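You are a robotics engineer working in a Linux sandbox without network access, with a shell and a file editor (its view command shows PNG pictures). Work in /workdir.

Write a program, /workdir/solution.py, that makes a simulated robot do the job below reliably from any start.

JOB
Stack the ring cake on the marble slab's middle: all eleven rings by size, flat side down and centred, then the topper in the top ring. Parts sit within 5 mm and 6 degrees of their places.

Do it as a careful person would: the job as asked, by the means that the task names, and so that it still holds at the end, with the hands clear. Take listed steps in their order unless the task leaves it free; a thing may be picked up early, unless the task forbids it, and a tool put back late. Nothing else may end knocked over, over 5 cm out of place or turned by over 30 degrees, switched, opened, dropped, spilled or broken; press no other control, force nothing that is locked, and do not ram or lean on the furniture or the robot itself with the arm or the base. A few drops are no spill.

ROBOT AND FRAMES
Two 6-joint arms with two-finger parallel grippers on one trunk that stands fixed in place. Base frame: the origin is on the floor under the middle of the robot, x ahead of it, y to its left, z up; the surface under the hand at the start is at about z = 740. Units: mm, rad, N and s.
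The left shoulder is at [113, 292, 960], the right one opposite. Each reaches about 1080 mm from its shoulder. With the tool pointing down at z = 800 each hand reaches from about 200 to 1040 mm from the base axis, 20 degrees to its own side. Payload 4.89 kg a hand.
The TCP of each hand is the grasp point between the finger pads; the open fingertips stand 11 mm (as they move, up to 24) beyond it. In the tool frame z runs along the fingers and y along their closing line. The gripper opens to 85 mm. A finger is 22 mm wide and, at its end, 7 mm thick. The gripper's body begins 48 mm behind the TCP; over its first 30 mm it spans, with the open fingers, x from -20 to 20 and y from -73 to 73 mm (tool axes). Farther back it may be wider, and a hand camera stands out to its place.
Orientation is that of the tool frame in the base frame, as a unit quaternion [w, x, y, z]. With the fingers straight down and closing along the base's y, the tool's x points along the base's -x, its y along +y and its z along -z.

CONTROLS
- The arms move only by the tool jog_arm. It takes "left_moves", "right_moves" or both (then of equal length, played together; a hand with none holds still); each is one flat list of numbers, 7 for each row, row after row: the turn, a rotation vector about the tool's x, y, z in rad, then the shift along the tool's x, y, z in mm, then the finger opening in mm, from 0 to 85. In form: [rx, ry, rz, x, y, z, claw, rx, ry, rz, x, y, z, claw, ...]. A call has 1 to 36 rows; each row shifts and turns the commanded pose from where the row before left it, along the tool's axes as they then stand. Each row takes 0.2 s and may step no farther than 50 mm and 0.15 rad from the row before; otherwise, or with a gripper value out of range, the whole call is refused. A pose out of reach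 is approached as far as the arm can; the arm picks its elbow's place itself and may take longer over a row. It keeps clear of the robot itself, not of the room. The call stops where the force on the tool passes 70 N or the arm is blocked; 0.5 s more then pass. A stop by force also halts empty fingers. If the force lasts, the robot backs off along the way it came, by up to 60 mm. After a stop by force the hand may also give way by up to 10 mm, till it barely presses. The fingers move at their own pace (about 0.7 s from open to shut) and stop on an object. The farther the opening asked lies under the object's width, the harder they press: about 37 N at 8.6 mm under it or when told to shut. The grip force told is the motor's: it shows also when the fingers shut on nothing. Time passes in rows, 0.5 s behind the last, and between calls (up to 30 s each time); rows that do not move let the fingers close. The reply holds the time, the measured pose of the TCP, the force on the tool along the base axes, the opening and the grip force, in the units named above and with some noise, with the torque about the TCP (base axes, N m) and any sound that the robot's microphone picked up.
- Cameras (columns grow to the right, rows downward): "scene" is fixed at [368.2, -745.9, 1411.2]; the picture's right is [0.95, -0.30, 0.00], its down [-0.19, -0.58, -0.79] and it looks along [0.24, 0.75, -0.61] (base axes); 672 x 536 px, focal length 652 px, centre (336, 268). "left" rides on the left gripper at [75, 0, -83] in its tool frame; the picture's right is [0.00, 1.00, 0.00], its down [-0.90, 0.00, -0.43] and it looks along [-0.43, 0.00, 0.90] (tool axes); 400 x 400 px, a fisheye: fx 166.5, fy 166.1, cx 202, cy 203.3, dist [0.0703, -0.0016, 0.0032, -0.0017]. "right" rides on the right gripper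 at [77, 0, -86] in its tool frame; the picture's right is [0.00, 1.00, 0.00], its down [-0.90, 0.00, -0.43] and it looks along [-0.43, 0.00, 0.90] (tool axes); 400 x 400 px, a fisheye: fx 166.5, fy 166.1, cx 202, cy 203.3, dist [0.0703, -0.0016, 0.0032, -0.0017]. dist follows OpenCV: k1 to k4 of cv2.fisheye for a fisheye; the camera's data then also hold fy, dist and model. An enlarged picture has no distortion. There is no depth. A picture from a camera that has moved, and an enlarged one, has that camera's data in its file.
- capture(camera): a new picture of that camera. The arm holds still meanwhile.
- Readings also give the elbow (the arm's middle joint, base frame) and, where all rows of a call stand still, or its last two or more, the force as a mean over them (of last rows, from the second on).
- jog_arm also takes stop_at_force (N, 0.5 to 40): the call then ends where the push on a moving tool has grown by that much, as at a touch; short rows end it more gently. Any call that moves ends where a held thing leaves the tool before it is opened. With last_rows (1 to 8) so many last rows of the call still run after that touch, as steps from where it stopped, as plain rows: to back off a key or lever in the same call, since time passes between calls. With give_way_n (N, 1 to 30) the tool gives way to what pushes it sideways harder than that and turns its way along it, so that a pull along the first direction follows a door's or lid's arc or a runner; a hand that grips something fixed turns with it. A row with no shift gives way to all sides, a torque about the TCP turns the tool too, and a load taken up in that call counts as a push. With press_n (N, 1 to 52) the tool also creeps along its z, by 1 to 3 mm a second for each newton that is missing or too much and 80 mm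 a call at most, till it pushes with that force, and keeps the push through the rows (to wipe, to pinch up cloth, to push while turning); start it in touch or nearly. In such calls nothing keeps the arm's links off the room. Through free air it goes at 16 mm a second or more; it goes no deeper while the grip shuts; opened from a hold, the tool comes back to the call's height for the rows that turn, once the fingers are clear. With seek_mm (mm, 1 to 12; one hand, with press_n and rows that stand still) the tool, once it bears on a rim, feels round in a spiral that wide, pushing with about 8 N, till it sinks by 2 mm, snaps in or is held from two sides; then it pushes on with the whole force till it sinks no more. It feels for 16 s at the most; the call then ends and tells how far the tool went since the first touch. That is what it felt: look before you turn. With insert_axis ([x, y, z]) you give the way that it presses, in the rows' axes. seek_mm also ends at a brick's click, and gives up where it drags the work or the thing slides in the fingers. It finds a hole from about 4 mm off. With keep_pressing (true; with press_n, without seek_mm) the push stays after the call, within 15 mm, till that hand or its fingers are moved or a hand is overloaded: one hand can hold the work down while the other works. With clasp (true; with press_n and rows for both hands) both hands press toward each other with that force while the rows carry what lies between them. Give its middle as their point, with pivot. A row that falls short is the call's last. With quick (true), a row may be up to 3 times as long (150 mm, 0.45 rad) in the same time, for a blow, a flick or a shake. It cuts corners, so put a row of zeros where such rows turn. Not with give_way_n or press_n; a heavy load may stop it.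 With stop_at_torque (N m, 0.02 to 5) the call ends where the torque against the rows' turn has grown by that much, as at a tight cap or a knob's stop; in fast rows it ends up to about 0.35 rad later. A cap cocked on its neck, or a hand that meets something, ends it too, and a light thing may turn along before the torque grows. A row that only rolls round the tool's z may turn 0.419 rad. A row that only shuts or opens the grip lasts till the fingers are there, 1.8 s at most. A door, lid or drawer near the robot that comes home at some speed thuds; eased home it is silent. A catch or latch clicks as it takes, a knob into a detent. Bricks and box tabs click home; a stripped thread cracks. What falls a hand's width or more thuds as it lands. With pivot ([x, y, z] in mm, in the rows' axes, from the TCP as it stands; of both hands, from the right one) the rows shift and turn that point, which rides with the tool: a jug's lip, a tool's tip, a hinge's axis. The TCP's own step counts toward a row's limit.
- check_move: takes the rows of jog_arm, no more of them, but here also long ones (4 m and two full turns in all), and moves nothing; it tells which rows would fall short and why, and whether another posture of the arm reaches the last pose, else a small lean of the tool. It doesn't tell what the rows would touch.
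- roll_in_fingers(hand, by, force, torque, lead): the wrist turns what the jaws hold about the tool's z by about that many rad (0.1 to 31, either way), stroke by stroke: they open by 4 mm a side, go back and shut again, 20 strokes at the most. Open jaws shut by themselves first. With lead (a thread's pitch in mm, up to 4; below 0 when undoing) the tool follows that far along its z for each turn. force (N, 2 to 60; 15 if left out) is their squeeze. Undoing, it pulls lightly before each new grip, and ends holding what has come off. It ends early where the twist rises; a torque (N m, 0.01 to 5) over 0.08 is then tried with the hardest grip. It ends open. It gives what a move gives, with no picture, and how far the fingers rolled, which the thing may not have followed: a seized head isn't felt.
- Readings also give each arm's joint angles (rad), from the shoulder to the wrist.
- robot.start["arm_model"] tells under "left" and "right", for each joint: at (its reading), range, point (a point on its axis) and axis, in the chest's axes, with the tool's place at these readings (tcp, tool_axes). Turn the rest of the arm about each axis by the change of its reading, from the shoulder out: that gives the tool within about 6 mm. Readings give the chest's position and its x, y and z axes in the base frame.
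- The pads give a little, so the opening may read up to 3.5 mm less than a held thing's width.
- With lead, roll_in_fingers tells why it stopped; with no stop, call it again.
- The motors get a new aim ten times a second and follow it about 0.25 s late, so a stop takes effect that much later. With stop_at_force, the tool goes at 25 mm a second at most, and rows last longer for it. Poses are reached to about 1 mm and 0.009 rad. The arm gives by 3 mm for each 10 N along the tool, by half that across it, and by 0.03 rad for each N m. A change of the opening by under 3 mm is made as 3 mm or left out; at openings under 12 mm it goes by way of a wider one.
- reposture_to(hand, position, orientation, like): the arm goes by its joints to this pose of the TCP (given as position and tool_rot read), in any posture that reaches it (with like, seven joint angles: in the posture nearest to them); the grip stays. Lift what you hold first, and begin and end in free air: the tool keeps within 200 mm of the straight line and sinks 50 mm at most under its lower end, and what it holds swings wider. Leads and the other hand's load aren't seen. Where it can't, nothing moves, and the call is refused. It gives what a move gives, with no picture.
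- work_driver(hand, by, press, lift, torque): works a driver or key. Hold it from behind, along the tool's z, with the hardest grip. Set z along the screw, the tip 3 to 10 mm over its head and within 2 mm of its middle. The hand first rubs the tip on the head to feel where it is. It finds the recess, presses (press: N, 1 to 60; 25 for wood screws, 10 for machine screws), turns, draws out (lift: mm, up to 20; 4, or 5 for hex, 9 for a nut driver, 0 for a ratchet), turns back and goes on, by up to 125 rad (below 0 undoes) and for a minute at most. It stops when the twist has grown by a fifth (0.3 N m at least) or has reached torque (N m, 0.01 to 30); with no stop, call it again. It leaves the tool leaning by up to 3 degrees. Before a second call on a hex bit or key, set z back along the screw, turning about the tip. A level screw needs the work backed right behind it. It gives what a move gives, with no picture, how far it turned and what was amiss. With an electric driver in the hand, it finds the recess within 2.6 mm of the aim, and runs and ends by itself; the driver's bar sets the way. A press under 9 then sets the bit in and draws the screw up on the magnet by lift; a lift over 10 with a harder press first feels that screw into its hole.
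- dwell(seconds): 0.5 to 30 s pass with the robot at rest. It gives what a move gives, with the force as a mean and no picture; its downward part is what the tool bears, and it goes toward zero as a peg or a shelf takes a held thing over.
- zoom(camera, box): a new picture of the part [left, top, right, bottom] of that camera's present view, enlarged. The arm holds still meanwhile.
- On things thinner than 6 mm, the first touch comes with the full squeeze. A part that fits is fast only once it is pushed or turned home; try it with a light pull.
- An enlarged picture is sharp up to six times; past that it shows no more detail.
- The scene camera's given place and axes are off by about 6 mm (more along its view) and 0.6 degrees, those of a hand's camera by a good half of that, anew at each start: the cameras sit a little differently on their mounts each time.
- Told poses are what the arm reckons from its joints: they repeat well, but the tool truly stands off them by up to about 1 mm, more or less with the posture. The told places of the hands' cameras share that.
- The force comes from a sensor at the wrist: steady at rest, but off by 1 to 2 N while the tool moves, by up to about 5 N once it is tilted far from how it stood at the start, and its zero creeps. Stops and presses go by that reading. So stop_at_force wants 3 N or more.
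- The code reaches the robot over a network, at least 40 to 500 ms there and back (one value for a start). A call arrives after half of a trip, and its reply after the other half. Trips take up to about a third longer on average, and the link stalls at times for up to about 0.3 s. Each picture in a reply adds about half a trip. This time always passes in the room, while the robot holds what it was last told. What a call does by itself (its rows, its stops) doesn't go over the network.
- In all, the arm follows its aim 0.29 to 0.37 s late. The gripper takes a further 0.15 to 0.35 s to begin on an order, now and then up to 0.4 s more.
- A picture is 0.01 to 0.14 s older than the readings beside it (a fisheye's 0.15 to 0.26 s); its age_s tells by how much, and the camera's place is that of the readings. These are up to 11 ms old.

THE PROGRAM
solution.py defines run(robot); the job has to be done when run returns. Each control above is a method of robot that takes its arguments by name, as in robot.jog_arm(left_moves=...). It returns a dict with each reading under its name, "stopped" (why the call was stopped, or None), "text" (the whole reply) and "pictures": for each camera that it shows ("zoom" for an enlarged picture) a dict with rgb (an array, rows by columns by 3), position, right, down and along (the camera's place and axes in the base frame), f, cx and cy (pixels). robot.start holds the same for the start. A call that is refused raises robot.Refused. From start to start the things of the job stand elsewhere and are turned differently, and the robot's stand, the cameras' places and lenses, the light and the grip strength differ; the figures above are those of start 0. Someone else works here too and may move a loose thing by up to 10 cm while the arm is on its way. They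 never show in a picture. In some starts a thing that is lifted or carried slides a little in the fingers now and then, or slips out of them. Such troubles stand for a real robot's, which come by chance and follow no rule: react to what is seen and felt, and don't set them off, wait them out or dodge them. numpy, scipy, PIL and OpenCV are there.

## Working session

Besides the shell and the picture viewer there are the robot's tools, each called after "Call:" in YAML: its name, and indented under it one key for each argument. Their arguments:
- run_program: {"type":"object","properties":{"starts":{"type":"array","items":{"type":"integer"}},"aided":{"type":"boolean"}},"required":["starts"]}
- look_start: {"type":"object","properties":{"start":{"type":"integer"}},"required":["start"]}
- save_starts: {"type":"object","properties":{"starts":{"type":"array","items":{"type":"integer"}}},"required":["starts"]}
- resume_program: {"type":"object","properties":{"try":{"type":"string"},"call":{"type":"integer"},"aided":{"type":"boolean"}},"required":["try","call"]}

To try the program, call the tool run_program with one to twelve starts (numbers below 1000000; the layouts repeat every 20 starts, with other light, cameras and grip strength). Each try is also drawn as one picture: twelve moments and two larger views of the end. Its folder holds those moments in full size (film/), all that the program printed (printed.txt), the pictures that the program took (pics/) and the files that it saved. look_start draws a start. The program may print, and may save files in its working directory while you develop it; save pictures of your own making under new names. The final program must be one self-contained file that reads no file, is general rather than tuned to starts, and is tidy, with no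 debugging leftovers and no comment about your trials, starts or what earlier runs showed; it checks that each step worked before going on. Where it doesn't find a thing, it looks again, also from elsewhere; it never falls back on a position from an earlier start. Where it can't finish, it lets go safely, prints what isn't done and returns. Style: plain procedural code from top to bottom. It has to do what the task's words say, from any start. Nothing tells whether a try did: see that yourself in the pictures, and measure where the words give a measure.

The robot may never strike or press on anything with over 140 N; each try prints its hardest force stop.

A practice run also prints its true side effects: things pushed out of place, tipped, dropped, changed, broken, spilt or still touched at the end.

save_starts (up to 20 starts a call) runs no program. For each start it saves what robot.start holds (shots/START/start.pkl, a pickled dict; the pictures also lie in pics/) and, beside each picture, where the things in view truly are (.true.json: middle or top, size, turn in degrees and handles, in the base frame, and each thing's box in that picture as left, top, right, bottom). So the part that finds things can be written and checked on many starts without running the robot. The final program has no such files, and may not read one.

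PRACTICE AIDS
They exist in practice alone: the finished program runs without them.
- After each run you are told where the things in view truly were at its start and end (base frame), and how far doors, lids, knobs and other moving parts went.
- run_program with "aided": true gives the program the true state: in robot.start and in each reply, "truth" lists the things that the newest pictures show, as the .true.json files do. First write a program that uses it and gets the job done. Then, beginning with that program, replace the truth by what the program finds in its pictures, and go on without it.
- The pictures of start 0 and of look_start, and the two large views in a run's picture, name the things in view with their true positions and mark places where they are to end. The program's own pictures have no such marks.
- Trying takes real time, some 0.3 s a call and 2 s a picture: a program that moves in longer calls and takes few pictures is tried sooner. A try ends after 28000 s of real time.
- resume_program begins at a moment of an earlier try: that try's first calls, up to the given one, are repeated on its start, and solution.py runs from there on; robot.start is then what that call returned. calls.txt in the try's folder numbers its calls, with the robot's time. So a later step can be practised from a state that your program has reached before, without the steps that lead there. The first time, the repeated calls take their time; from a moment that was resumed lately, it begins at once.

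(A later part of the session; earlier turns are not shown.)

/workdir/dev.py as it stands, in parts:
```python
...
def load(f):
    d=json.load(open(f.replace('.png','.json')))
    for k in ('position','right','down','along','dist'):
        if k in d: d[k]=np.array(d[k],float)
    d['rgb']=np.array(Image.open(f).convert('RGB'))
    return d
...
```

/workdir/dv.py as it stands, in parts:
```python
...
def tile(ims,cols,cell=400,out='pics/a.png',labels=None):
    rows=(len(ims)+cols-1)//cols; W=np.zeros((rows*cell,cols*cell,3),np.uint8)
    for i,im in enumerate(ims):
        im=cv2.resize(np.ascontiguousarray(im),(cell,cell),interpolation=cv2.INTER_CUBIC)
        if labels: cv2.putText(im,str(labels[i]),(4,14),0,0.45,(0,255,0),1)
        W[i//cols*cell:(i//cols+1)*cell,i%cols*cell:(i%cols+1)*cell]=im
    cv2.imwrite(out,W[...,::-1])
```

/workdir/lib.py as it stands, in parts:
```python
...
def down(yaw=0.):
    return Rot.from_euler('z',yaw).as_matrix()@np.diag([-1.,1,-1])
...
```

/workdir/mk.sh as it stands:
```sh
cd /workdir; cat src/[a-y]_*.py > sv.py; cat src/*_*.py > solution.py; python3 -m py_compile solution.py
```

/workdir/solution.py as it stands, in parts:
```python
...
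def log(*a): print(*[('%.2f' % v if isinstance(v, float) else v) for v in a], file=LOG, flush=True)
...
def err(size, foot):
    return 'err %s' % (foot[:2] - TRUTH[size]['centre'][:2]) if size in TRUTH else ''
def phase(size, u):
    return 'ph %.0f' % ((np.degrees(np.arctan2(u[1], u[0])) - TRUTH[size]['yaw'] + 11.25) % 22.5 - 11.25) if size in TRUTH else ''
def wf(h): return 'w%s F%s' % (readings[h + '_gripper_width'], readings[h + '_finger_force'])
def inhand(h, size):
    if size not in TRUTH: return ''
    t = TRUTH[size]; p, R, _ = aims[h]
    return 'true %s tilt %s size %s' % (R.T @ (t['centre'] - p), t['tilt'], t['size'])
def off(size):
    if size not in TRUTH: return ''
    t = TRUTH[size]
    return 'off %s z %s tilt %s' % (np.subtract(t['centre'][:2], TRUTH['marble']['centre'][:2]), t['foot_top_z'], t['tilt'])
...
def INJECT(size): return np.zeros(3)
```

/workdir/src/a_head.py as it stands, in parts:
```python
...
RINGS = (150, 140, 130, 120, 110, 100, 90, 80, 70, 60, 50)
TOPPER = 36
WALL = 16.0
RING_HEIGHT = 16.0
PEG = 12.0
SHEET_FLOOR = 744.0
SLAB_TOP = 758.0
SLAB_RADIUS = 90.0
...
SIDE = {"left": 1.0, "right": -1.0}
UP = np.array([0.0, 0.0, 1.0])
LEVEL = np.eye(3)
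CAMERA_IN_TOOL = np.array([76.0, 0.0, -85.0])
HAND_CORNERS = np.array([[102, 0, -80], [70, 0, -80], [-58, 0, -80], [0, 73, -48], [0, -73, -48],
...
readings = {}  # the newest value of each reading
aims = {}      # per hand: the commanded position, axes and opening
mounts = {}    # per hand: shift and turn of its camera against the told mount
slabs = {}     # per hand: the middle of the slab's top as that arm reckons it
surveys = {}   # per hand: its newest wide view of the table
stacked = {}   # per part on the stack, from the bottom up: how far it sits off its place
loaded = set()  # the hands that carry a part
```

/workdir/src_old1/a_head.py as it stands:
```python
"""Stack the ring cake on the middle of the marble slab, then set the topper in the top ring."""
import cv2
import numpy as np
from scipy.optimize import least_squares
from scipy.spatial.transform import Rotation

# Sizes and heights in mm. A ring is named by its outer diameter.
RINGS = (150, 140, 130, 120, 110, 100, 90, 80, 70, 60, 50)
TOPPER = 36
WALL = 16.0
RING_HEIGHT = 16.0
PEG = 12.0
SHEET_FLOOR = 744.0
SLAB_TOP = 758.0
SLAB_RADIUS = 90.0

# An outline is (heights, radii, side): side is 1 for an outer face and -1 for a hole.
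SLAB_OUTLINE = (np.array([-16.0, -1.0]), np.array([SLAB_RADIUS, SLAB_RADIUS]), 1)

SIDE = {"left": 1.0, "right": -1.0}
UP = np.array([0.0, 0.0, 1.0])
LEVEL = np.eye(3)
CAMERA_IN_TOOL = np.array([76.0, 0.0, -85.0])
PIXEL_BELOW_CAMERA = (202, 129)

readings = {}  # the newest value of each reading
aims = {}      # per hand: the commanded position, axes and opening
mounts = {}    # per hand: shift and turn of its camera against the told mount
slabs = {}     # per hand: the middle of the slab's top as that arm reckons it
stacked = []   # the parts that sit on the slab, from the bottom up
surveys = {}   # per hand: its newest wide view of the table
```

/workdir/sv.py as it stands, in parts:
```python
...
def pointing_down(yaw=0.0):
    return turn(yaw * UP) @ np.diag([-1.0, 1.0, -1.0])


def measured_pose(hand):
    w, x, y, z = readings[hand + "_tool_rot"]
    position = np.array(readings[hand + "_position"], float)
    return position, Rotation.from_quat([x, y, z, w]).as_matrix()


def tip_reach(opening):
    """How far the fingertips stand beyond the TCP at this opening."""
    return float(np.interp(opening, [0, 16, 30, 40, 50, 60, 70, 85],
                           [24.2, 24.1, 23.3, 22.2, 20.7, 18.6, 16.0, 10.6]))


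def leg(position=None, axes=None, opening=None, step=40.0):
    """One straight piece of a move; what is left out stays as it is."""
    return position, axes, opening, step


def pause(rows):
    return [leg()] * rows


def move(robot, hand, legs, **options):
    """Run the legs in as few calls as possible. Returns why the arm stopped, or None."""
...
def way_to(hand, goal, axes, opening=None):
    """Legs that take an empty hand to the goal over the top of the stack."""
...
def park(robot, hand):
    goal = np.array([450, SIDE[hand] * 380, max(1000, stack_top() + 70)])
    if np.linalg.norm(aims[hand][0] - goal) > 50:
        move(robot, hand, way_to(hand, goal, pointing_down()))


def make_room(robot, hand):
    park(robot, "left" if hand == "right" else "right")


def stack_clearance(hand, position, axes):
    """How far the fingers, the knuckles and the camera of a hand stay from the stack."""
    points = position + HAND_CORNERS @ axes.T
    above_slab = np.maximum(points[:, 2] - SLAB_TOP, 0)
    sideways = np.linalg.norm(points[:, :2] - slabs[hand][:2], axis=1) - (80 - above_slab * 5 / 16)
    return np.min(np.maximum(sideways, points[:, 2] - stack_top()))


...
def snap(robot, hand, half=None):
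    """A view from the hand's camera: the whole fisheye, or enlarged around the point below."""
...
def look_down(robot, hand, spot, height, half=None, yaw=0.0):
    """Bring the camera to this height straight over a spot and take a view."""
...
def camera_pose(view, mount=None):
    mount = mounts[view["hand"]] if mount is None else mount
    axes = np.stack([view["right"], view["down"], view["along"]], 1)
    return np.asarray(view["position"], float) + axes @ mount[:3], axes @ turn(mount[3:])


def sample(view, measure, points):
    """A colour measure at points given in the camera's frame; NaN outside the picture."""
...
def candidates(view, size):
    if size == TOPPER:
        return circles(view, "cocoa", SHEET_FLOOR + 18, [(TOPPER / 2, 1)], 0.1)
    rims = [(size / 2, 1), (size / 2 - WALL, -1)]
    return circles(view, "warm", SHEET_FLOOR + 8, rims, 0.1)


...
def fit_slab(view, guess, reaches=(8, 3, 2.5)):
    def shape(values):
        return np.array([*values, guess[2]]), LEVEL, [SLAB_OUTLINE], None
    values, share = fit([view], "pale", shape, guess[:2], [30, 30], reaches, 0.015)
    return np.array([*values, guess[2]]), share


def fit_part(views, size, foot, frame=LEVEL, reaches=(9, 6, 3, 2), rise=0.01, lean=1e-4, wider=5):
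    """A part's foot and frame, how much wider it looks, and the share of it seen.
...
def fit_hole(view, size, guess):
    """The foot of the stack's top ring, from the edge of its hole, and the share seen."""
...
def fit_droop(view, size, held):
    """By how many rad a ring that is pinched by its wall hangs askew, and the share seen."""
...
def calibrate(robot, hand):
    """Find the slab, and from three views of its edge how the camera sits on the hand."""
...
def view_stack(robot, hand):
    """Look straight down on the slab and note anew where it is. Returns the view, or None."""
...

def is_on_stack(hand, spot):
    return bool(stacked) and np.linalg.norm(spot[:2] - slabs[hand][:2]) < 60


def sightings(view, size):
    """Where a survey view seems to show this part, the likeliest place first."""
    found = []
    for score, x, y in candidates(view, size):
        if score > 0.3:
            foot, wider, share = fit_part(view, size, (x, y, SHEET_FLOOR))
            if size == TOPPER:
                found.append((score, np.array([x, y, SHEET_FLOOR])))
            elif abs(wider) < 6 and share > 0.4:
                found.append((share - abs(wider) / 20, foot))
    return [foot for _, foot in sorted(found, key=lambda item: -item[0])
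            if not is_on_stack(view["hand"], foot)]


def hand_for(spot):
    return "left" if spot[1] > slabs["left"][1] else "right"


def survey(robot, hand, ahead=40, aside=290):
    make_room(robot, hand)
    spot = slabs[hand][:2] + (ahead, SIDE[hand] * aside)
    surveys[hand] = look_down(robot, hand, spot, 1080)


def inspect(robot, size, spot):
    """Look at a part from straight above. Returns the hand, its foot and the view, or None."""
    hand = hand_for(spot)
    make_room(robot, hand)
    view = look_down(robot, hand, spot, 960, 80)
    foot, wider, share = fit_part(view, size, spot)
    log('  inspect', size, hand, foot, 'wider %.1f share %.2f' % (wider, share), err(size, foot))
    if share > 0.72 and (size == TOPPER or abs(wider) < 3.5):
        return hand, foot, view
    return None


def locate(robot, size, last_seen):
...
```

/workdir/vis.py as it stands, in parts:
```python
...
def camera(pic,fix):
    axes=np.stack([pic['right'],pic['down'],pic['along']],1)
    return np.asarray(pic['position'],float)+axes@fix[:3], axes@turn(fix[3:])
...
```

```bash
cd /workdir && python3 - <<'E'
s=open('src/d_job.py').read()
i=s.index('def is_on_stack')
s=s[:i]+'''def is_on_stack(hand, spot):
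    return bool(stacked) and np.linalg.norm(spot[:2] - slabs[hand][:2]) < 60


def sightings(view, size):
    """Where a survey view seems to show this part, the likeliest place first."""
    found = []
    for score, x, y in candidates(view, size):
        if score > 0.3:
            spot = np.array([x, y, SHEET_FLOOR])
            foot, _, wider, share = fit_part([view], size, spot)
            if size == TOPPER:
                found.append((score, spot))
            elif abs(wider) < 6 and share > 0.4:
                found.append((share - abs(wider) / 20, foot))
    return [foot for _, foot in sorted(found, key=lambda item: -item[0])
            if not is_on_stack(view["hand"], foot)]


def hand_for(spot):
    return "left" if spot[1] > slabs["left"][1] else "right"


def survey(robot, hand, ahead=40, aside=290):
    make_room(robot, hand)
    spot = slabs[hand][:2] + (ahead, SIDE[hand] * aside)
    surveys[hand] = look_down(robot, hand, spot, 1080)


def inspect(robot, size, spot):
    """Look at a part from straight above. Returns the view, its foot and its frame, or None."""
    hand = hand_for(spot)
    make_room(robot, hand)
    view = look_down(robot, hand, spot, 960, 80)
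    foot, frame, wider, share = fit_part([view], size, spot)
    log('  inspect', size, hand, foot, 'wider %.1f share %.2f' % (wider, share), err(size, foot))
    if share > 0.72 and (size == TOPPER or abs(wider) < 3.5):
        return view, foot, frame
    return None


def locate(robot, size, last_seen):
    """Find a loose part: where it was seen last, then by looking around anew."""
    spots = [spot for view in surveys.values() for spot in sightings(view, size)[:2]]
    for spot in spots if last_seen is None else [last_seen]:
        found = inspect(robot, size, spot)
        if found:
            return found
    for ahead, aside in ((40, 290), (0, 130), (-120, 250), (150, 400)):
        for hand in SIDE:
            survey(robot, hand, ahead, aside)
            for spot in sightings(surveys[hand], size)[:2]:
                found = inspect(robot, size, spot)
                if found:
                    return found
    return None


# ---------------------------------------------------------------- gripping

def grips_for(size):
    """The grips for a part, the gentlest first. The last one has a finger outside the part.

    A grip gives how far from the part's axis the TCP goes and three openings: clear of the
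    part, nearly touching it, and holding it.
    """
    if size == TOPPER:
        return [dict(kind="around", offset=0.0, clear=50.0, near=44.0, tight=34.0)]
    around = dict(kind="around", offset=0.0, clear=size + 14.0, near=size + 6.0, tight=0.8 * size + 5)
    if size < 70:
        return [around]
    hole = np.sqrt((size / 2 - WALL) ** 2 - FINGER_HALF_WIDTH ** 2)
    span, wall = 2 * (hole - FINGER_THICKNESS), size / 2 - hole
    spread = dict(kind="spread", offset=0.0, clear=span - 13, near=span - 4, tight=span + 8)
    pinch = dict(kind="pinch", offset=hole + wall / 2, clear=wall + 9, near=wall + 3,
                 tight=12.0 if size > 100 else 12.5)
    if spread["tight"] > 85:
        return [pinch]
    return [spread] * 4 + [pinch if size > 70 else around]


def axes_along(direction):
    """Fingers down and closing along this direction, with the camera on the robot's side."""
    return pointing_down(np.arctan2(direction[1], direction[0]) % np.pi - np.pi / 2)


def free_direction(view, foot, frame, grip, tried):
    """The untried direction from the part's axis in which fingers and hand have the most room."""
    hand, offset, opening = view["hand"], grip["offset"], grip["clear"]
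    angles = np.radians(np.arange(0, 360, 5))
    outward = np.stack([np.cos(angles), np.sin(angles), 0 * angles], 1)
    across = np.cross(UP, outward)
    depth, side = (grid.ravel() for grid in np.meshgrid(np.arange(0, 27, 2), np.arange(-18, 19, 3)))
    weight = np.tile(np.where((depth < 17) & (np.abs(side) < 14), 1.0, 0.3), 2)
    if grip["kind"] == "spread":
        depth = depth / 2
    along = np.concatenate([offset + opening / 2 + depth, offset - opening / 2 - depth])
    points = along[:, None] * outward[:, None] + np.tile(side, 2)[:, None] * across[:, None]
    eye, axes = camera_pose(view)
    clutter = 0
    for measure, scale in (("warm", 0.1), ("light", 1.0)):
        seen = sample(view, measure, (foot + points @ frame.T - eye) @ axes)
        clutter += np.nan_to_num(np.minimum(np.abs(seen - np.nanmedian(seen)) / scale, 1), nan=0.3)
    cost = clutter @ weight / weight.sum()
    cost += 0.02 * SIDE[hand] * outward[:, 1] if offset else 0.05 * np.abs(outward[:, 0])
    for direction in tried:
        cost += (outward @ direction if offset else np.abs(outward @ direction)) > np.cos(0.13)
    if stacked:
        cost += [3 * (stack_clearance(hand, foot + frame @ (offset * direction + 20 * UP),
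                                      frame @ axes_along(direction)) < 12) for direction in outward]
    return outward[cost.argmin()]


def let_go(robot, hand, grip, position):
    """Lower the hand gently toward this position, open it and draw it up."""
    up = -aims[hand][1][:, 2]
    st = move(robot, hand, [leg(position + 7 * up, step=5), leg(position, step=2), leg()], stop_at_force=5)
    log('  down', st, aims[hand][0] - position, readings[hand + '_ft_force'], wf(hand))
    move(robot, hand, [leg(opening=grip["clear"]), leg(), leg(aims[hand][0] + 50 * up, step=12)])
    loaded.discard(hand)


def settle(robot, hand):
    """Wait until the fingers press steadily."""
    for _ in range(8):
        before = readings[hand + "_gripper_width"]
        readings.update(robot.dwell(seconds=1.0))
        log('  settle', wf(hand))
        if (abs(readings[hand + "_gripper_width"] - before) < 0.5
                and readings[hand + "_finger_force"] > 0.6):
            return


def pick(robot, hand, size, foot, frame, grip, outward):
    """Take a part up. Returns where its foot then lies in the tool's frame, or None."""
    axes, up = frame @ axes_along(outward), frame @ UP
    spot = foot + grip["offset"] * frame @ outward
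    clear, near, tight = grip["clear"], grip["near"], grip["tight"]

    def tips_at(height, opening):
        return spot + (height + tip_reach(opening)) * up

    height = TOPPER_HEIGHT if size == TOPPER else RING_HEIGHT
    if move(robot, hand, way_to(hand, tips_at(height + 12, clear), axes, clear) + pause(3)):
        return None
    if not is_on_stack(hand, foot):
        seen, _, wider, share = fit_part([snap(robot, hand, tag='last')], size, foot, frame, (6, 3, 2))
        log('  last', grip['kind'], 'dir %.0f' % np.degrees(np.arctan2(outward[1], outward[0])), phase(size, outward), seen - foot, 'wider %.1f share %.2f' % (wider, share), err(size, seen))
        if share < 0.3 or np.linalg.norm(seen - foot) > 4:
            return None
    if size == TOPPER:
        floor, level = 0.0, 11.0
        if move(robot, hand, [leg(tips_at(level, tight), step=5)], stop_at_force=5):
            return None
    else:
        move(robot, hand, [leg(tips_at(height + 3, clear))])
        touched = move(robot, hand, [leg(tips_at(-5, clear), step=2), leg()], stop_at_force=4)
        floor = (aims[hand][0] - tips_at(0, clear)) @ up if touched else 0.0
        level = floor + 0.4
        log('  floor', touched is not None, floor)
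        if floor > 2.5:
            return None
    position = tips_at(level, min(near, tight))
    legs = [leg(tips_at(level, min(clear, tight))), leg(opening=near)]
    if grip["kind"] == "spread":
        legs += [leg(position), leg()]
    legs += [leg(opening=tight)]
    if grip["kind"] == "around":
        move(robot, hand, legs)
        settle(robot, hand)
        legs = []
    stopped = move(robot, hand, legs + [leg(position + 4 * up), leg(position + 35 * up, step=10)] + pause(3))
    log('  lifted', stopped, wf(hand))
    return None if stopped else axes.T @ (foot + floor * up - position)


def is_held(view, size, grip, held):
    """Whether the part hangs in the fingers as it should."""
    hand = view["hand"]
    if grip["kind"] == "pinch":
        return readings[hand + "_finger_force"] > 1 and fit_droop(view, size, held)[0] < 0.14
    position, axes = measured_pose(hand)
    foot = position + axes @ held
    seen, frame, _, share = fit_part([view], size, foot, axes @ pointing_down(), (4, 3, 2), 2, 0.05, 1)
    log('  is_held', axes.T @ (seen - foot), 'share', share)
    return share > 0.35 or grip["kind"] == "around" and readings[hand + "_finger_force"] > 0.6


def pattern(view, size, held):
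    """The brightness on the side of a held ring that faces the camera."""
    position, axes = measured_pose(view["hand"])
    angle, step = (grid.ravel() for grid in np.meshgrid(np.linspace(-0.9, 0.9, 60), np.arange(12)))
    radius = size / 2 - np.interp(step, [0, 4, 6, 11], [0, 1.5, 3.5, 13])
    height = np.interp(step, [0, 4, 6], [2, 12, 16])
    points = held + np.stack([radius * np.cos(angle), radius * np.sin(angle), -height], 1)
    eye, camera_axes = camera_pose(view)
    return sample(view, "amber", ((position + points @ axes.T - eye) @ camera_axes)[None])[0]


# ---------------------------------------------------------------- stacking

def seat_for(hand, size):
    """Where the foot of the next part belongs."""
    seat = slabs[hand] + RING_HEIGHT * len(stacked) * UP
    return seat + stacked[RINGS[-1]] - PEG * UP if size == TOPPER else seat


def carry(robot, hand, size, grip, held, lifted):
    """Bring a held part over its seat. Returns the hand's position that seats it, or None."""
    for _ in range(3):
        position, axes, _ = aims[hand]
        axes = axes_along(axes[:, 1])
        goal = seat_for(hand, size) - axes @ held + INJECT(size)
        above = goal + 30 * UP
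        back = (position - above) * (1, 1, 0)
        beside = above + back * min(1, (SLAB_RADIUS + size / 2) / max(np.linalg.norm(back), 1))
        clear = max(position[2], SHEET_FLOOR + 45 + held[2])
        stopped = move(robot, hand, [leg([*position[:2], clear], axes, step=15),
                                     leg([*beside[:2], max(clear, above[2])], step=25),
                                     leg(above, step=20)] + pause(3))
        view = snap(robot, hand, tag='over')
        log('  over', stopped, wf(hand), inhand(hand, size), off(size))
        if grip["kind"] == "spread":
            likeness = np.corrcoef(lifted, pattern(view, size, held))[0, 1]
            log('  likeness', likeness)
            still_held = likeness > 0.5
        else:
            still_held = readings[hand + "_finger_force"] > 0.6
        if stopped or not still_held:
            return None
        seen, share = fit_slab(view, slabs[hand], (5, 3, 2.5))
        log('  slab check', seen - slabs[hand], share)
        if share > 0.2 and np.linalg.norm(seen - slabs[hand]) < 4:
            return goal
        if view_stack(robot, hand) is None:
            return None
    return None


def nudge(robot, hand, size, foot, seat):
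    """Slide the top ring onto its seat with the pad of one finger."""
    grip = grips_for(size)[-1]
    opening = grip["clear"]
    outward = (foot - seat) / np.linalg.norm(foot - seat)
    level = (4 + tip_reach(opening)) * UP
    start = foot + grip["offset"] * outward + level
    end = seat + (0.99 * size - opening) / 2 * outward + level
    move(robot, hand, way_to(hand, start + 20 * UP, axes_along(outward), opening) + pause(1))
    if not move(robot, hand, [leg(start, step=4)], stop_at_force=4):
        move(robot, hand, [leg(end, step=2), leg(), leg(end + 3 * outward)])
    log('  nudged', readings['stopped'], readings[hand + '_ft_force'])
    move(robot, hand, [leg(aims[hand][0] + 40 * UP, step=12)])


def centre(robot, hand, size):
    """Check the ring just set down and slide it home. Returns how far off it sits, or None."""
    for attempt in range(5):
        view = view_stack(robot, hand)
        if view is None:
            return None
        seat = seat_for(hand, size)
        foot, share = fit_hole(view, size, seat)
        miss = np.linalg.norm(foot - seat)
        log('  centre', foot - seat, 'share', share, off(size))
        if share < 0.6 or miss > 10:
            return None
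        if miss < 2.5 or attempt == 4:
            return foot - seat if miss < 4 else None
        nudge(robot, hand, size, foot, seat)


def check_topper(robot, hand):
    """Check the topper just set down. Returns how far off it sits, or None."""
    view = view_stack(robot, hand)
    if view is None:
        return None
    seat = seat_for(hand, TOPPER)
    foot, _, wider, share = fit_part([view], TOPPER, seat)
    log('  topper', foot - seat, 'wider', wider, 'share', share, off(TOPPER), off(50))
    return foot - seat if share > 0.6 and np.linalg.norm(foot - seat) < 4 else None


def add_part(robot, size):
    """Put one part on the stack, trying again whenever a step fails. Returns whether it sits."""
    grips, tried, last_seen, weak = grips_for(size), [], None, 0
    for attempt in range(10):
        found = locate(robot, size, last_seen)
        if not found:
            return False
        view, last_seen, frame = found
        hand, grip = view["hand"], grips[attempt % len(grips)]
        tried.append(free_direction(view, last_seen, frame, grip, tried))
        held = pick(robot, hand, size, last_seen, frame, grip, tried[-1])
        if held is None:
            move(robot, hand, [leg(opening=grip["clear"])])
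            continue
        loaded.add(hand)
        view = snap(robot, hand, tag='held')
        log('  held', inhand(hand, size), 'expected', held)
        is_weak = grip["kind"] == "pinch" and readings[hand + "_finger_force"] < 7 and weak < 2
        if is_weak or not is_held(view, size, grip, held):
            log('  PUT BACK', is_weak)
            weak += is_weak
            let_go(robot, hand, grip, aims[hand][0] + 33.5 * aims[hand][1][:, 2])
            continue
        goal = carry(robot, hand, size, grip, held, pattern(view, size, held))
        if goal is None:
            snap(robot, hand, tag='lost'); log('  FAILED', TRUTH.get(size))
            move(robot, hand, [leg(opening=grip["clear"])])
            loaded.discard(hand)
            continue
        let_go(robot, hand, grip, goal + 1.5 * UP)
        miss = check_topper(robot, hand) if size == TOPPER else centre(robot, hand, size)
        if miss is not None:
            stacked[size] = miss
            return True
        log('  NOT SEATED', TRUTH.get(size))
    return False


def run(robot):
    readings.update(robot.start)
    for hand in SIDE:
        aims[hand] = (*measured_pose(hand), 85.0)
        mounts[hand] = np.zeros(6)
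    for hand in ("right", "left"):
        if not calibrate(robot, hand):
            return
        survey(robot, hand)
    for size in RINGS + (TOPPER,):
        log('==', size)
        if not add_part(robot, size):
            break
    for hand in SIDE:
        park(robot, hand)
'''
open('src/d_job.py','w').write(s)
s=open('src/a_head.py').read()
s=s.replace("PEG = 12.0\n","TOPPER_HEIGHT = 43.0\nPEG = 12.0\n").replace("CAMERA_IN_TOOL","FINGER_HALF_WIDTH = 11.0\nFINGER_THICKNESS = 7.0\nCAMERA_IN_TOOL")
open('src/a_head.py','w').write(s)
E
sh mk.sh; grep -n "touch_down\|is_holding\|grip_for" solution.py; python3 -c "
import sv
for s in sv.RINGS+(36,): print(s, [{k:(round(float(v),1) if k!='kind' else v) for k,v in g.items()} for g in sv.grips_for(s)[-2:]])"
```

```text
150 [{'kind': 'pinch', 'offset': 66.5, 'clear': 26.0, 'near': 20.0, 'tight': 12.0}]
140 [{'kind': 'pinch', 'offset': 61.4, 'clear': 26.1, 'near': 20.1, 'tight': 12.0}]
130 [{'kind': 'pinch', 'offset': 56.4, 'clear': 26.3, 'near': 20.3, 'tight': 12.0}]
120 [{'kind': 'spread', 'offset': 0.0, 'clear': 58.2, 'near': 67.2, 'tight': 79.2}, {'kind': 'pinch', 'offset': 51.3, 'clear': 26.4, 'near': 20.4, 'tight': 12.0}]
110 [{'kind': 'spread', 'offset': 0.0, 'clear': 47.8, 'near': 56.8, 'tight': 68.8}, {'kind': 'pinch', 'offset': 46.2, 'clear': 26.6, 'near': 20.6, 'tight': 12.0}]
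100 [{'kind': 'spread', 'offset': 0.0, 'clear': 37.3, 'near': 46.3, 'tight': 58.3}, {'kind': 'pinch', 'offset': 41.1, 'clear': 26.8, 'near': 20.8, 'tight': 12.5}]
90 [{'kind': 'spread', 'offset': 0.0, 'clear': 26.7, 'near': 35.7, 'tight': 47.7}, {'kind': 'pinch', 'offset': 35.9, 'clear': 27.2, 'near': 21.2, 'tight': 12.5}]
80 [{'kind': 'spread', 'offset': 0.0, 'clear': 15.7, 'near': 24.7, 'tight': 36.7}, {'kind': 'pinch', 'offset': 30.7, 'clear': 27.7, 'near': 21.7, 'tight': 12.5}]
70 [{'kind': 'spread', 'offset': 0.0, 'clear': 4.0, 'near': 13.0, 'tight': 25.0}, {'kind': 'around', 'offset': 0.0, 'clear': 84.0, 'near': 76.0, 'tight': 61.0}]
60 [{'kind': 'around', 'offset': 0.0, 'clear': 74.0, 'near': 66.0, 'tight': 53.0}]
50 [{'kind': 'around', 'offset': 0.0, 'clear': 64.0, 'near': 56.0, 'tight': 45.0}]
36 [{'kind': 'around', 'offset': 0.0, 'clear': 50.0, 'near': 44.0, 'tight': 34.0}]
```

Call:
run_program:
  starts: [2,3,4,5]
  aided: true

```text
start 2: the program ran to its end; ended at 186 s after 88 calls; force stops 0; side effects: cake ring1 broken; picture: runs/033_start2/film.png
truly, at the start (base frame, mm): marble cake slab middle [599.0, -29.0, 749.0], turned -95.0 degrees; cake ring middle [742.0, 319.0, 752.0], turned 90.0 degrees; cake ring middle [748.0, -371.0, 752.0], turned 130.0 degrees; cake ring middle [619.0, 188.0, 752.0], turned 170.0 degrees; cake ring middle [618.0, -231.0, 752.0], turned -150.0 degrees; cake ring middle [764.0, -221.0, 752.0], turned -110.0 degrees; cake ring middle [767.0, 169.0, 752.0], turned -70.0 degrees; cake ring middle [613.0, -405.0, 752.0], turned -30.0 degrees; cake ring middle [597.0, 366.0, 752.0], turned -110.0 degrees; cake ring middle [742.0, 319.0, 752.0], turned 50.0 degrees; cake ring middle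 [748.0, -371.0, 752.0], turned 90.0 degrees; cake ring middle [619.0, 188.0, 752.0], turned 130.0 degrees; chocolate topper middle [563.0, -321.0, 765.0], turned 90.0 degrees; grey baking sheet middle [684.0, 258.0, 744.0], turned -90.0 degrees; black baking sheet middle [688.0, -305.0, 744.0], turned -90.0 degrees
truly, at the end (base frame, mm): marble cake slab middle [599.0, -29.0, 749.0], turned -95.0 degrees; cake ring middle [600.0, -27.0, 766.0], turned 90.0 degrees; cake ring middle [746.0, -374.0, 752.0], turned 129.0 degrees; cake ring middle [619.0, 188.0, 752.0], turned 170.0 degrees; cake ring middle [618.0, -231.0, 752.0], turned -150.0 degrees; cake ring middle [764.0, -221.0, 752.0], turned -110.0 degrees; cake ring middle [767.0, 169.0, 752.0], turned -70.0 degrees; cake ring middle [613.0, -405.0, 752.0], turned -30.0 degrees; cake ring middle [597.0, 366.0, 752.0], turned -110.0 degrees; cake ring middle [742.0, 319.0, 752.0], turned 50.0 degrees; cake ring middle [747.0, -372.0, 752.0], turned 90.0 degrees; cake ring middle [619.0, 188.0, 752.0], turned 130.0 degrees; chocolate topper middle [563.0, -321.0, 765.0], turned 90.0 degrees; black baking sheet middle [688.0, -305.0, 744.0], turned -90.0 degrees; grey baking sheet middle [684.0, 258.0, 744.0], turned -90.0 degrees

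start 3: the program ran to its end; ended at 665 s after 289 calls; force stops 0; side effects: none; picture: runs/033_start3/film.png
truly, at the start (base frame, mm): marble cake slab middle [622.0, 24.0, 749.0], turned -86.0 degrees; cake ring middle [736.0, 392.0, 752.0], turned 93.0 degrees; cake ring middle [750.0, -330.0, 752.0], turned 129.0 degrees; cake ring middle [619.0, 255.0, 752.0], turned 173.0 degrees; cake ring middle [624.0, -187.0, 752.0], turned -151.0 degrees; cake ring middle [770.0, -181.0, 752.0], turned -111.0 degrees; cake ring middle [768.0, 243.0, 752.0], turned -67.0 degrees; cake ring middle [614.0, -361.0, 752.0], turned -31.0 degrees; cake ring middle [588.0, 414.0, 752.0], turned 13.0 degrees; cake ring middle [736.0, 392.0, 752.0], turned 53.0 degrees; cake ring middle [750.0, -330.0, 752.0], turned 89.0 degrees; cake ring middle [619.0, 255.0, 752.0], turned 133.0 degrees; chocolate topper middle [566.0, -275.0, 765.0], turned 89.0 degrees; black baking sheet middle [692.0, -263.0, 744.0], turned -91.0 degrees; grey baking sheet middle [681.0, 329.0, 744.0], turned -87.0 degrees; ring cake leaflet middle [967.0, -6.0, 873.0], turned -89.0 degrees
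truly, at the end (base frame, mm): marble cake slab middle [622.0, 24.0, 749.0], turned -86.0 degrees; cake ring middle [621.0, 24.0, 766.0], turned 94.0 degrees; cake ring middle [623.0, 23.0, 782.0], turned 125.0 degrees; cake ring middle [621.0, 24.0, 798.0], turned 174.0 degrees; cake ring middle [623.0, 23.0, 814.0], turned -152.0 degrees; cake ring middle [623.0, 23.0, 830.0], turned -112.0 degrees; cake ring middle [622.0, 26.0, 846.0], turned -67.0 degrees; cake ring middle [623.0, 23.0, 862.0], turned -31.0 degrees; cake ring middle [622.0, 25.0, 878.0], turned 13.0 degrees; cake ring middle [622.0, 24.0, 894.0], turned 53.0 degrees; cake ring middle [624.0, 23.0, 910.0], turned 89.0 degrees; cake ring middle [621.0, 24.0, 926.0], turned 133.0 degrees; chocolate topper middle [620.0, 24.0, 943.0], turned 89.0 degrees; grey baking sheet middle [681.0, 329.0, 744.0], turned -87.0 degrees; black baking sheet middle [692.0, -263.0, 744.0], turned -91.0 degrees

start 4: the program ran to its end; ended at 614 s after 300 calls; force stops 0; side effects: none; picture: runs/033_start4/film.png
truly, at the start (base frame, mm): marble cake slab middle [549.0, 81.0, 749.0], turned -100.0 degrees; cake ring middle [700.0, 439.0, 752.0], turned 90.0 degrees; cake ring middle [698.0, -271.0, 752.0], turned 130.0 degrees; cake ring middle [576.0, 309.0, 752.0], turned 170.0 degrees; cake ring middle [568.0, -131.0, 752.0], turned -150.0 degrees; cake ring middle [714.0, -121.0, 752.0], turned -110.0 degrees; cake ring middle [723.0, 289.0, 752.0], turned -70.0 degrees; cake ring middle [563.0, -305.0, 752.0], turned -30.0 degrees; cake ring middle [552.0, 495.0, 752.0], turned -11.0 degrees; cake ring middle [700.0, 439.0, 752.0], turned 50.0 degrees; cake ring middle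 [698.0, -271.0, 752.0], turned 90.0 degrees; cake ring middle [576.0, 309.0, 752.0], turned 130.0 degrees; chocolate topper middle [513.0, -221.0, 765.0], turned 90.0 degrees; black baking sheet middle [638.0, -205.0, 744.0], turned -90.0 degrees; grey baking sheet middle [642.0, 379.0, 744.0], turned -90.0 degrees
truly, at the end (base frame, mm): marble cake slab middle [549.0, 81.0, 749.0], turned -100.0 degrees; cake ring middle [550.0, 79.0, 766.0], turned 90.0 degrees; cake ring middle [549.0, 82.0, 782.0], turned 128.0 degrees; cake ring middle [548.0, 80.0, 798.0], turned 169.0 degrees; cake ring middle [549.0, 82.0, 814.0], turned -150.0 degrees; cake ring middle [550.0, 81.0, 830.0], turned -102.0 degrees; cake ring middle [548.0, 81.0, 846.0], turned -72.0 degrees; cake ring middle [551.0, 83.0, 862.0], turned -32.0 degrees; cake ring middle [548.0, 80.0, 878.0], turned -11.0 degrees; cake ring middle [550.0, 80.0, 894.0], turned 49.0 degrees; cake ring middle [551.0, 83.0, 910.0], turned 88.0 degrees; cake ring middle [548.0, 81.0, 926.0], turned 124.0 degrees; chocolate topper middle [513.0, -221.0, 765.0], turned 90.0 degrees; grey baking sheet middle [642.0, 379.0, 744.0], turned -90.0 degrees; black baking sheet middle [638.0, -205.0, 744.0], turned -90.0 degrees; yellow prep bowl middle [546.0, -663.0, 764.0], turned 90.0 degrees

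start 5: the program ran to its end; ended at 886 s after 393 calls; force stops 1, the hardest at 84 N; side effects: cake ring0 broken; picture: runs/033_start5/film.png
truly, at the start (base frame, mm): marble cake slab middle [592.0, -10.0, 749.0], turned -90.0 degrees; cake ring middle [746.0, 325.0, 752.0], turned 90.0 degrees; cake ring middle [743.0, -375.0, 752.0], turned 128.0 degrees; cake ring middle [622.0, 195.0, 752.0], turned 170.0 degrees; cake ring middle [619.0, -230.0, 752.0], turned -152.0 degrees; cake ring middle [765.0, -226.0, 752.0], turned -112.0 degrees; cake ring middle [770.0, 175.0, 752.0], turned -70.0 degrees; cake ring middle [607.0, -404.0, 752.0], turned -32.0 degrees; cake ring middle [600.0, 355.0, 752.0], turned 10.0 degrees; cake ring middle [746.0, 325.0, 752.0], turned 50.0 degrees; cake ring middle [743.0, -375.0, 752.0], turned 88.0 degrees; cake ring middle [622.0, 195.0, 752.0], turned 130.0 degrees; chocolate topper middle [560.0, -318.0, 765.0], turned 88.0 degrees; grey baking sheet middle [688.0, 265.0, 744.0], turned -90.0 degrees; black baking sheet middle [686.0, -307.0, 744.0], turned -92.0 degrees
truly, at the end (base frame, mm): marble cake slab middle [592.0, -10.0, 749.0], turned -90.0 degrees; cake ring middle [579.0, 23.0, 766.0], turned 83.0 degrees; cake ring middle [598.0, -16.0, 780.0], turned 131.0 degrees; cake ring middle [598.0, -20.0, 795.0], turned 171.0 degrees; cake ring middle [597.0, -18.0, 812.0], turned -150.0 degrees; cake ring middle [602.0, -27.0, 826.0], turned -108.0 degrees; cake ring middle [600.0, -25.0, 843.0], turned -69.0 degrees; cake ring middle [597.0, -17.0, 861.0], turned -34.0 degrees; cake ring middle [596.0, -16.0, 878.0], turned 13.0 degrees; cake ring middle [594.0, -18.0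, 894.0], turned 48.0 degrees; cake ring middle [594.0, -14.0, 911.0], turned 87.0 degrees; cake ring middle [595.0, -16.0, 927.0], turned 127.0 degrees; chocolate topper middle [598.0, -18.0, 944.0], turned 84.0 degrees; black baking sheet middle [686.0, -307.0, 744.0], turned -92.0 degrees; grey baking sheet middle [688.0, 265.0, 744.0], turned -90.0 degrees
```

```bash
cd /workdir; cat runs/033_start2/log.txt | cut -c1-220; echo; head -60 runs/033_start5/log.txt | cut -c1-220
```

```text
  find_slab 0.86 593.60 -28.20
right calib [-2.2 -0.1  1.9] [-7.8  0.8  0.4] share 1.00 err [-1.1 -0.9]
  find_slab 0.89 598.90 -26.60
left calib [-1.2  1.5  1.1] [ 2.5 -1.7 -0.8] share 1.00 err [0.6 1.1]
== 150
  inspect 150 left [741.7 319.4 744. ] wider 1.4 share 1.00 err [-0.3  0.4]
  last pinch dir -30 ph -8 [-0.3  0.4  0. ] wider 1.7 share 0.68 err [-0.6  0.7]
  floor True 0.27
  lifted None w13.3 F7.2
  held true [ 0.2 66.1 20.8] tilt 4 size [150.0, 150.0, 16.0] expected [ 0.  66.5 24.5]
  droop [('-0.04 -0.01 -0.5 0.78 -1.2', '0.57'), ('-0.03 -0.02 -0.6 0.79 -1.2', '0.58')]
  over None w13.3 F5.7 true [ 0.4 67.  19.5] tilt 4 size [150.0, 150.0, 16.0] off [0. 1.] z [778.0, 807.0] tilt 4
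  slab check [-0.4 -1.   0. ] 0.55
  down None [0. 0. 0.] [0.2, 0.0, -0.4] w13.3 F6.8
  view_stack [-0.2  0.1  0. ] 1.00 err [0.5 1.2]
  centre [0.1 1.3 0. ] share 1.00 off [1. 2.] z [758.0, 774.0] tilt 0
== 140
  inspect 140 right [ 746.3 -372.   744. ] wider 0.6 share 0.94 err [-1.7 -1. ]
  last pinch dir 45 ph 5 [ 0.1 -0.3  0. ] wider 0.8 share 0.77 err [-1.6 -1.3]
  floor True -0.72
  lifted None w13.6 F6.6
  held true [ -0.5 -60.9  18. ] tilt 1 size [140.0, 140.0, 16.0] expected [ -0.  -61.4  24.5]
  PUT BACK True
  down None [0. 0. 0.] [-0.1, -0.3, -1.2] w13.6 F7.2
  inspect 140 right [ 745.1 -373.4  744. ] wider 0.7 share 0.95 err [-1.9 -0.4]
  last pinch dir -150 ph -10 [ 1.4 -0.9  0. ] wider 1.1 share 0.71 err [-0.5 -1.3]
  floor True -0.32
  lifted None w12.1 F0.2
  held true [-1.1 61.7 50.4] tilt 1 size [140.0, 140.0, 16.0] expected [-0.  61.4 24.5]
  PUT BACK True
  down stopped in row 1 (right hand): the held thing left the tool; the commanded pose is now the measured one [-0.3 -0.2 29.1] [0.0, 0.0, -0.5] w11.5 F0.1
  inspect 140 right [ 741.4 -377.9  744. ] wider -3.2 share 0.55 err [-4.6 -3.9]
  inspect 140 right [ 741.6 -377.7  744. ] wider -3.4 share 0.60 err [-4.4 -3.7]
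  inspect 140 right [ 741.5 -377.9  744. ] wider -3.5 share 0.61 err [-4.5 -3.9]
clock 186.20 pictures 32

  find_slab 0.89 591.20 -13.00
right calib [-0.1  2.  -0.4] [0.4 7.3 3.5] share 1.00 err [1.1 0.3]
  find_slab 0.85 590.30 -10.80
left calib [0.8 0.7 3.2] [ 0.8 -1.3 -0.7] share 1.00 err [-0.6  0.3]
== 150
  inspect 150 left [745.6 324.8 744. ] wider 1.3 share 1.00 err [-0.4 -0.2]
  last pinch dir 160 ph 2 [1.4 0.5 0. ] wider 1.2 share 0.70 err [1.  0.3]
  floor True 0.17
  lifted None w14.0 F5.6
  held true [  0.8 -66.2  18.6] tilt 1 size [150.0, 150.0, 16.0] expected [ -0.  -66.5  24.5]
  PUT BACK True
  down None [0. 0. 0.] [0.4, -0.2, -0.1] w13.5 F5.3
  inspect 150 left [744.9 324.5 744. ] wider 1.2 share 1.00 err [-0.1  0.5]
  last pinch dir 150 ph -6 [ 0.5 -0.6  0. ] wider -0.2 share 0.68 err [ 0.5 -0.2]
  floor True 0.17
  lifted None w13.5 F4.6
  held true [  1.  -65.9  21.7] tilt 4 size [150.0, 150.0, 16.0] expected [  0.  -66.5  24.5]
  PUT BACK True
  down None [0. 0. 0.] [0.2, -0.5, 0.0] w13.3 F4.0
  inspect 150 left [744.  323.9 744. ] wider 1.2 share 1.00 err [-1.  -0.1]
  last pinch dir 170 ph -9 [1.5 0.6 0. ] wider 1.5 share 0.75 err [0.5 0.5]
  floor True 0.27
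  lifted None w12.7 F5.7
  held true [ -0.4 -66.4  21.9] tilt 5 size [150.0, 150.0, 16.0] expected [  0.  -66.5  24.5]
  droop [('-0.11 0.06 1.4 0.89 -0.7', '0.56'), ('-0.12 0.04 1.1 0.91 -0.7', '0.48')]
  over None w12.7 F5.2 true [  1.3 -66.3  32.5] tilt 12 size [150.0, 150.0, 16.0] off [-1. -1.] z [755.0, 805.0] tilt 12
  slab check [ 0.3 -0.1  0. ] 0.72
  down stopped in row 10 (left hand): the held thing left the tool; the commanded pose is now the measured one [ 0.8 -0.8 -0.8] [0.2, 0.1, 0.2] w19.2 F1.8
  view_stack [ 0.1 -0.3  0. ] 1.00 err [-0.4 -0. ]
  centre [-1.6 -1.   0. ] share 0.61 off [ 0. -1.] z [758.0, 774.0] tilt 0
== 140
  inspect 140 right [ 743.6 -375.1  744. ] wider -0.1 share 0.92 err [ 0.6 -0.1]
  last pinch dir 35 ph -3 [0.1 1.  0. ] wider 0.6 share 0.67 err [0.6 0.9]
  floor True -0.02
  lifted None w14.0 F6.8
  held true [  1.2 -61.3  17.5] tilt 1 size [140.0, 140.0, 16.0] expected [ -0.  -61.4  24.5]
  PUT BACK True
  down None [0. 0. 0.] [-0.2, 0.5, -0.1] w13.5 F6.0
  inspect 140 right [ 743.3 -374.6  744. ] wider -0.2 share 0.92 err [ 0.3 -0.6]
  last pinch dir 45 ph 8 [-0.2  1.   0. ] wider 0.5 share 0.70 err [0.1 0.4]
  floor True -0.12
  lifted None w13.3 F5.4
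  held true [ -0.2 -61.9  19.4] tilt 4 size [140.0, 140.0, 16.0] expected [  0.  -61.4  24.5]
  PUT BACK True
  down None [0. 0. 0.] [-0.3, 0.0, 0.0] w13.3 F4.8
  inspect 140 right [ 744.  -375.7  744. ] wider -0.2 share 0.92 err [-0.  -0.7]
  last pinch dir 25 ph 10 [0.1 1.1 0. ] wider 0.9 share 0.72 err [0.1 0.4]
  floor True -0.12
  lifted None w13.3 F4.5
  held true [  0.5 -60.1  20.5] tilt 4 size [140.0, 140.0, 16.0] expected [ -0.  -61.4  24.5]
  droop [('0.06 0.05 0.8 0.78 0.1', '0.52'), ('0.06 0.05 0.8 0.78 0.1', '0.51')]
  over None w12.7 F3.0 true [ -0.2 -59.4  32.5] tilt 12 size [140.0, 140.0, 16.0] off [3. 1.] z [771.0, 822.0] tilt 12
  slab check [-0.5  0.8  0. ] 0.43
  down stopped in row 7 (right hand): the held thing left the tool; the commanded pose is now the measured one [1.2 0.8 6.2] [0.2, 0.1, 0.6] w11.7 F0.5
  view_stack [ 0.3 -0.3  0. ] 0.84 err [ 1.4 -0.1]
  centre [3.3 0.5 0. ] share 0.99 off [ 5. -2.] z [757.0, 805.0] tilt 13
  nudged None [-0.1, 0.2, 0.2]
  view_stack [-0.   0.1  0. ] 0.85 err [1.4 0. ]
  centre [2.4 0.2 0. ] share 0.96 off [ 4. -2.] z [757.0, 805.0] tilt 13
== 130
```

```bash
cd /workdir && grep -h "==\|lifted\|PUT\|over\|likeness\|is_held\|centre\|topper\|NOT\|FAIL" runs/033_start3/log.txt | cut -c1-150 | sed 's/size \[[^]]*\]//' ; tail -8 runs/033_start4/log.txt | cut -c1-200; python3 - <<'E'
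import json,glob,numpy as np
R={}
for f in sorted(glob.glob('shots/*/pics/000_scene.true.json')):
    T=json.load(open(f)); T=T if isinstance(T,list) else T.get('things',T)
    for t in T:
        if t['name']=='cake ring' and t['size'][0]>125:
            d=round(t['size'][0],-1); c=np.array(t['centre'][:2]); far=np.array([113,-292 if c[1]>0 else 292])
            R.setdefault(d,[]).append((np.linalg.norm(c-far),*c))
for d,v in R.items(): v=np.array(v); print(d,len(v),v.min(0).round(),v.max(0).round())
E
```

```text
== 150
  lifted None w14.4 F7.9
  over None w14.0 F5.0 true [ 0.6 66.  26.5] tilt 9  off [-1.  0.] z [762.0, 811.0] tilt 9
  centre [-1.1 -0.3  0. ] share 1.00 off [-1.  0.] z [758.0, 774.0] tilt 0
== 140
  lifted None w14.0 F6.6
  PUT BACK True
  lifted None w14.0 F4.3
  PUT BACK True
  lifted None w14.0 F6.2
  over None w14.0 F5.6 true [ 0.9 60.8 19.5] tilt 2  off [ 1. -1.] z [798.0, 819.0] tilt 2
  centre [ 0.1 -0.9  0. ] share 1.00 off [ 1. -1.] z [774.0, 790.0] tilt 0
== 130
  lifted None w14.0 F5.9
  PUT BACK True
  lifted None w13.2 F5.3
  PUT BACK True
  lifted None w14.0 F7.3
  over None w14.0 F6.2 true [-0.4 56.6 18.5] tilt 1  off [0. 0.] z [817.0, 835.0] tilt 1
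  centre [-1.6 -0.9  0. ] share 1.00 off [-1.  0.] z [790.0, 806.0] tilt 0
== 120
  lifted None w78.0 F0.1
  is_held [ 2.1 -1.9  0.1] share 0.15
  PUT BACK False
  lifted None w80.0 F0.0
  is_held [-0.2 -2.3 -1.6] share 0.73
  over None w80.0 F0.1 true [ 1.1  0.4 10.1] tilt 0  off [ 1. -1.] z [835.0, 851.0] tilt 0
  likeness 0.90
  centre [ 0.3 -1.   0. ] share 1.00 off [ 1. -1.] z [806.0, 822.0] tilt 0
== 110
  lifted None w68.8 F0.1
  is_held [ 0.7 -2.  -0.6] share 0.18
  PUT BACK False
  lifted None w69.6 F0.0
  is_held [-1.1 -1.6 -0.8] share 0.72
  over None w69.6 F0.0 true [ 0.4 -0.2 13.7] tilt 0  off [ 2. -1.] z [850.0, 867.0] tilt 0
  likeness 0.77
  centre [ 0.7 -0.5  0. ] share 1.00 off [ 1. -1.] z [822.0, 838.0] tilt 0
== 100
  lifted None w59.6 F0.0
  is_held [ 0.6 -0.6 -0.6] share 0.69
  over None w59.6 F0.0 true [ 0.1  2.  13.6] tilt 1  off [0. 2.] z [867.0, 884.0] tilt 1
  likeness 0.90
  centre [-0.4  1.4  0. ] share 1.00 off [0. 2.] z [838.0, 854.0] tilt 0
== 90
  lifted None w49.2 F0.0
  is_held [-0.2 -1.6 -1.5] share 0.72
  over None w49.2 F0.1 true [ 1.7  0.  16.1] tilt 1  off [ 1. -1.] z [883.0, 900.0] tilt 1
  likeness 0.86
  centre [ 0.  -0.6  0. ] share 1.00 off [ 1. -1.] z [854.0, 870.0] tilt 0
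== 80
  lifted None w38.0 F0.1
  is_held [ 0.7  0.3 -1.3] share 0.68
  over None w36.4 F0.0 true [ 27.5 316.7 172. ] tilt 0  off [-28. 317.] z [744.0, 760.0] tilt 0
  likeness 0.01
  FAILED {'name': 'cake ring', 'centre': [594.0, 341.0, 752.0], 'size': [80.0, 80.0, 16.0], 'yaw': 13.0, 'tilt': 0, 'foot_top_z': [744.0, 760.0]}
  lifted None w36.4 F0.0
  is_held [ 0.3 -0.  -0.5] share 0.70
  over None w36.4 F0.0 true [-0.3  0.7 17. ] tilt 1  off [0. 1.] z [899.0, 916.0] tilt 1
  likeness 0.92
  centre [-0.6  0.3  0. ] share 1.00 off [0. 1.] z [870.0, 886.0] tilt 0
== 70
  lifted None w26.0 F0.1
  is_held [ 0.5 -0.2 -1. ] share 0.69
  over None w26.0 F0.0 true [-0.2 -0.2 16.5] tilt 0  off [0. 0.] z [916.0, 932.0] tilt 0
  likeness 0.89
  centre [-0.5 -0.6  0. ] share 1.00 off [0. 0.] z [886.0, 902.0] tilt 0
== 60
  lifted None w54.0 F2.1
  is_held [-3.6 -1.4  1.9] share 0.85
  over None w54.0 F2.2 true [ 0.2 -0.2 13.5] tilt 1  off [ 2. -1.] z [931.0, 948.0] tilt 1
  centre [ 1.5 -1.2  0. ] share 1.00 off [ 2. -1.] z [902.0, 918.0] tilt 0
== 50
  lifted None w45.6 F1.1
  is_held [-0.3 -0.5  1.2] share 0.86
  over None w45.6 F1.0 true [ 2.5  0.1 13.9] tilt 0  off [-3.  1.] z [948.0, 964.0] tilt 0
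  centre [-2.8 -0.1  0. ] share 1.00 off [-3.  0.] z [918.0, 934.0] tilt 0
  centre [-1.6 -0.1  0. ] share 1.00 off [-1.  0.] z [918.0, 934.0] tilt 0
== 36
  lifted None w35.2 F1.9
  is_held [-1.4 -0.9 -0.6] share 0.68
  over None w35.2 F2.0 true [ 2.7  1.4 11.9] tilt 0  off [-2.  1.] z [953.0, 996.0] tilt 0
  topper [-1.  -0.5  0. ] wider -1.48 share 0.99 off [-2.  0.] z [922.0, 965.0] tilt 0 off [-1.  0.] z [918.0, 934.0] tilt 0
  lifted None w45.5 F1.6
  held true [ 0.8  0.  15.2] tilt 0 size [50.0, 50.0, 16.0] expected [ 0.  -0.  21.9]
  is_held [-0.9 -0.8  1.2] share 0.86
  over None w45.3 F0.6 true [ 0.7  0.5 14.9] tilt 0 size [50.0, 50.0, 16.0] off [-1.  0.] z [946.0, 963.0] tilt 0
  FAILED {'name': 'cake ring', 'centre': [548.0, 81.0, 955.0], 'size': [50.0, 50.0, 16.0], 'yaw': 126.0, 'tilt': 0, 'foot_top_z': [946.0, 963.0]}
  inspect 50 left [575.8 307.9 744. ] wider 0.0 share 0.00 err [ 27.8 226.9]
  inspect 50 right [ 511.  -213.3  744. ] wider -0.0 share 0.40 err [ -37.  -294.3]
clock 614.10 pictures 100
150.0 20 [813. 680. 272.] [1031.  849.  442.]
140.0 20 [ 812.  692. -428.] [ 990.  848. -271.]
130.0 20 [632. 565. 143.] [852. 725. 309.]
```

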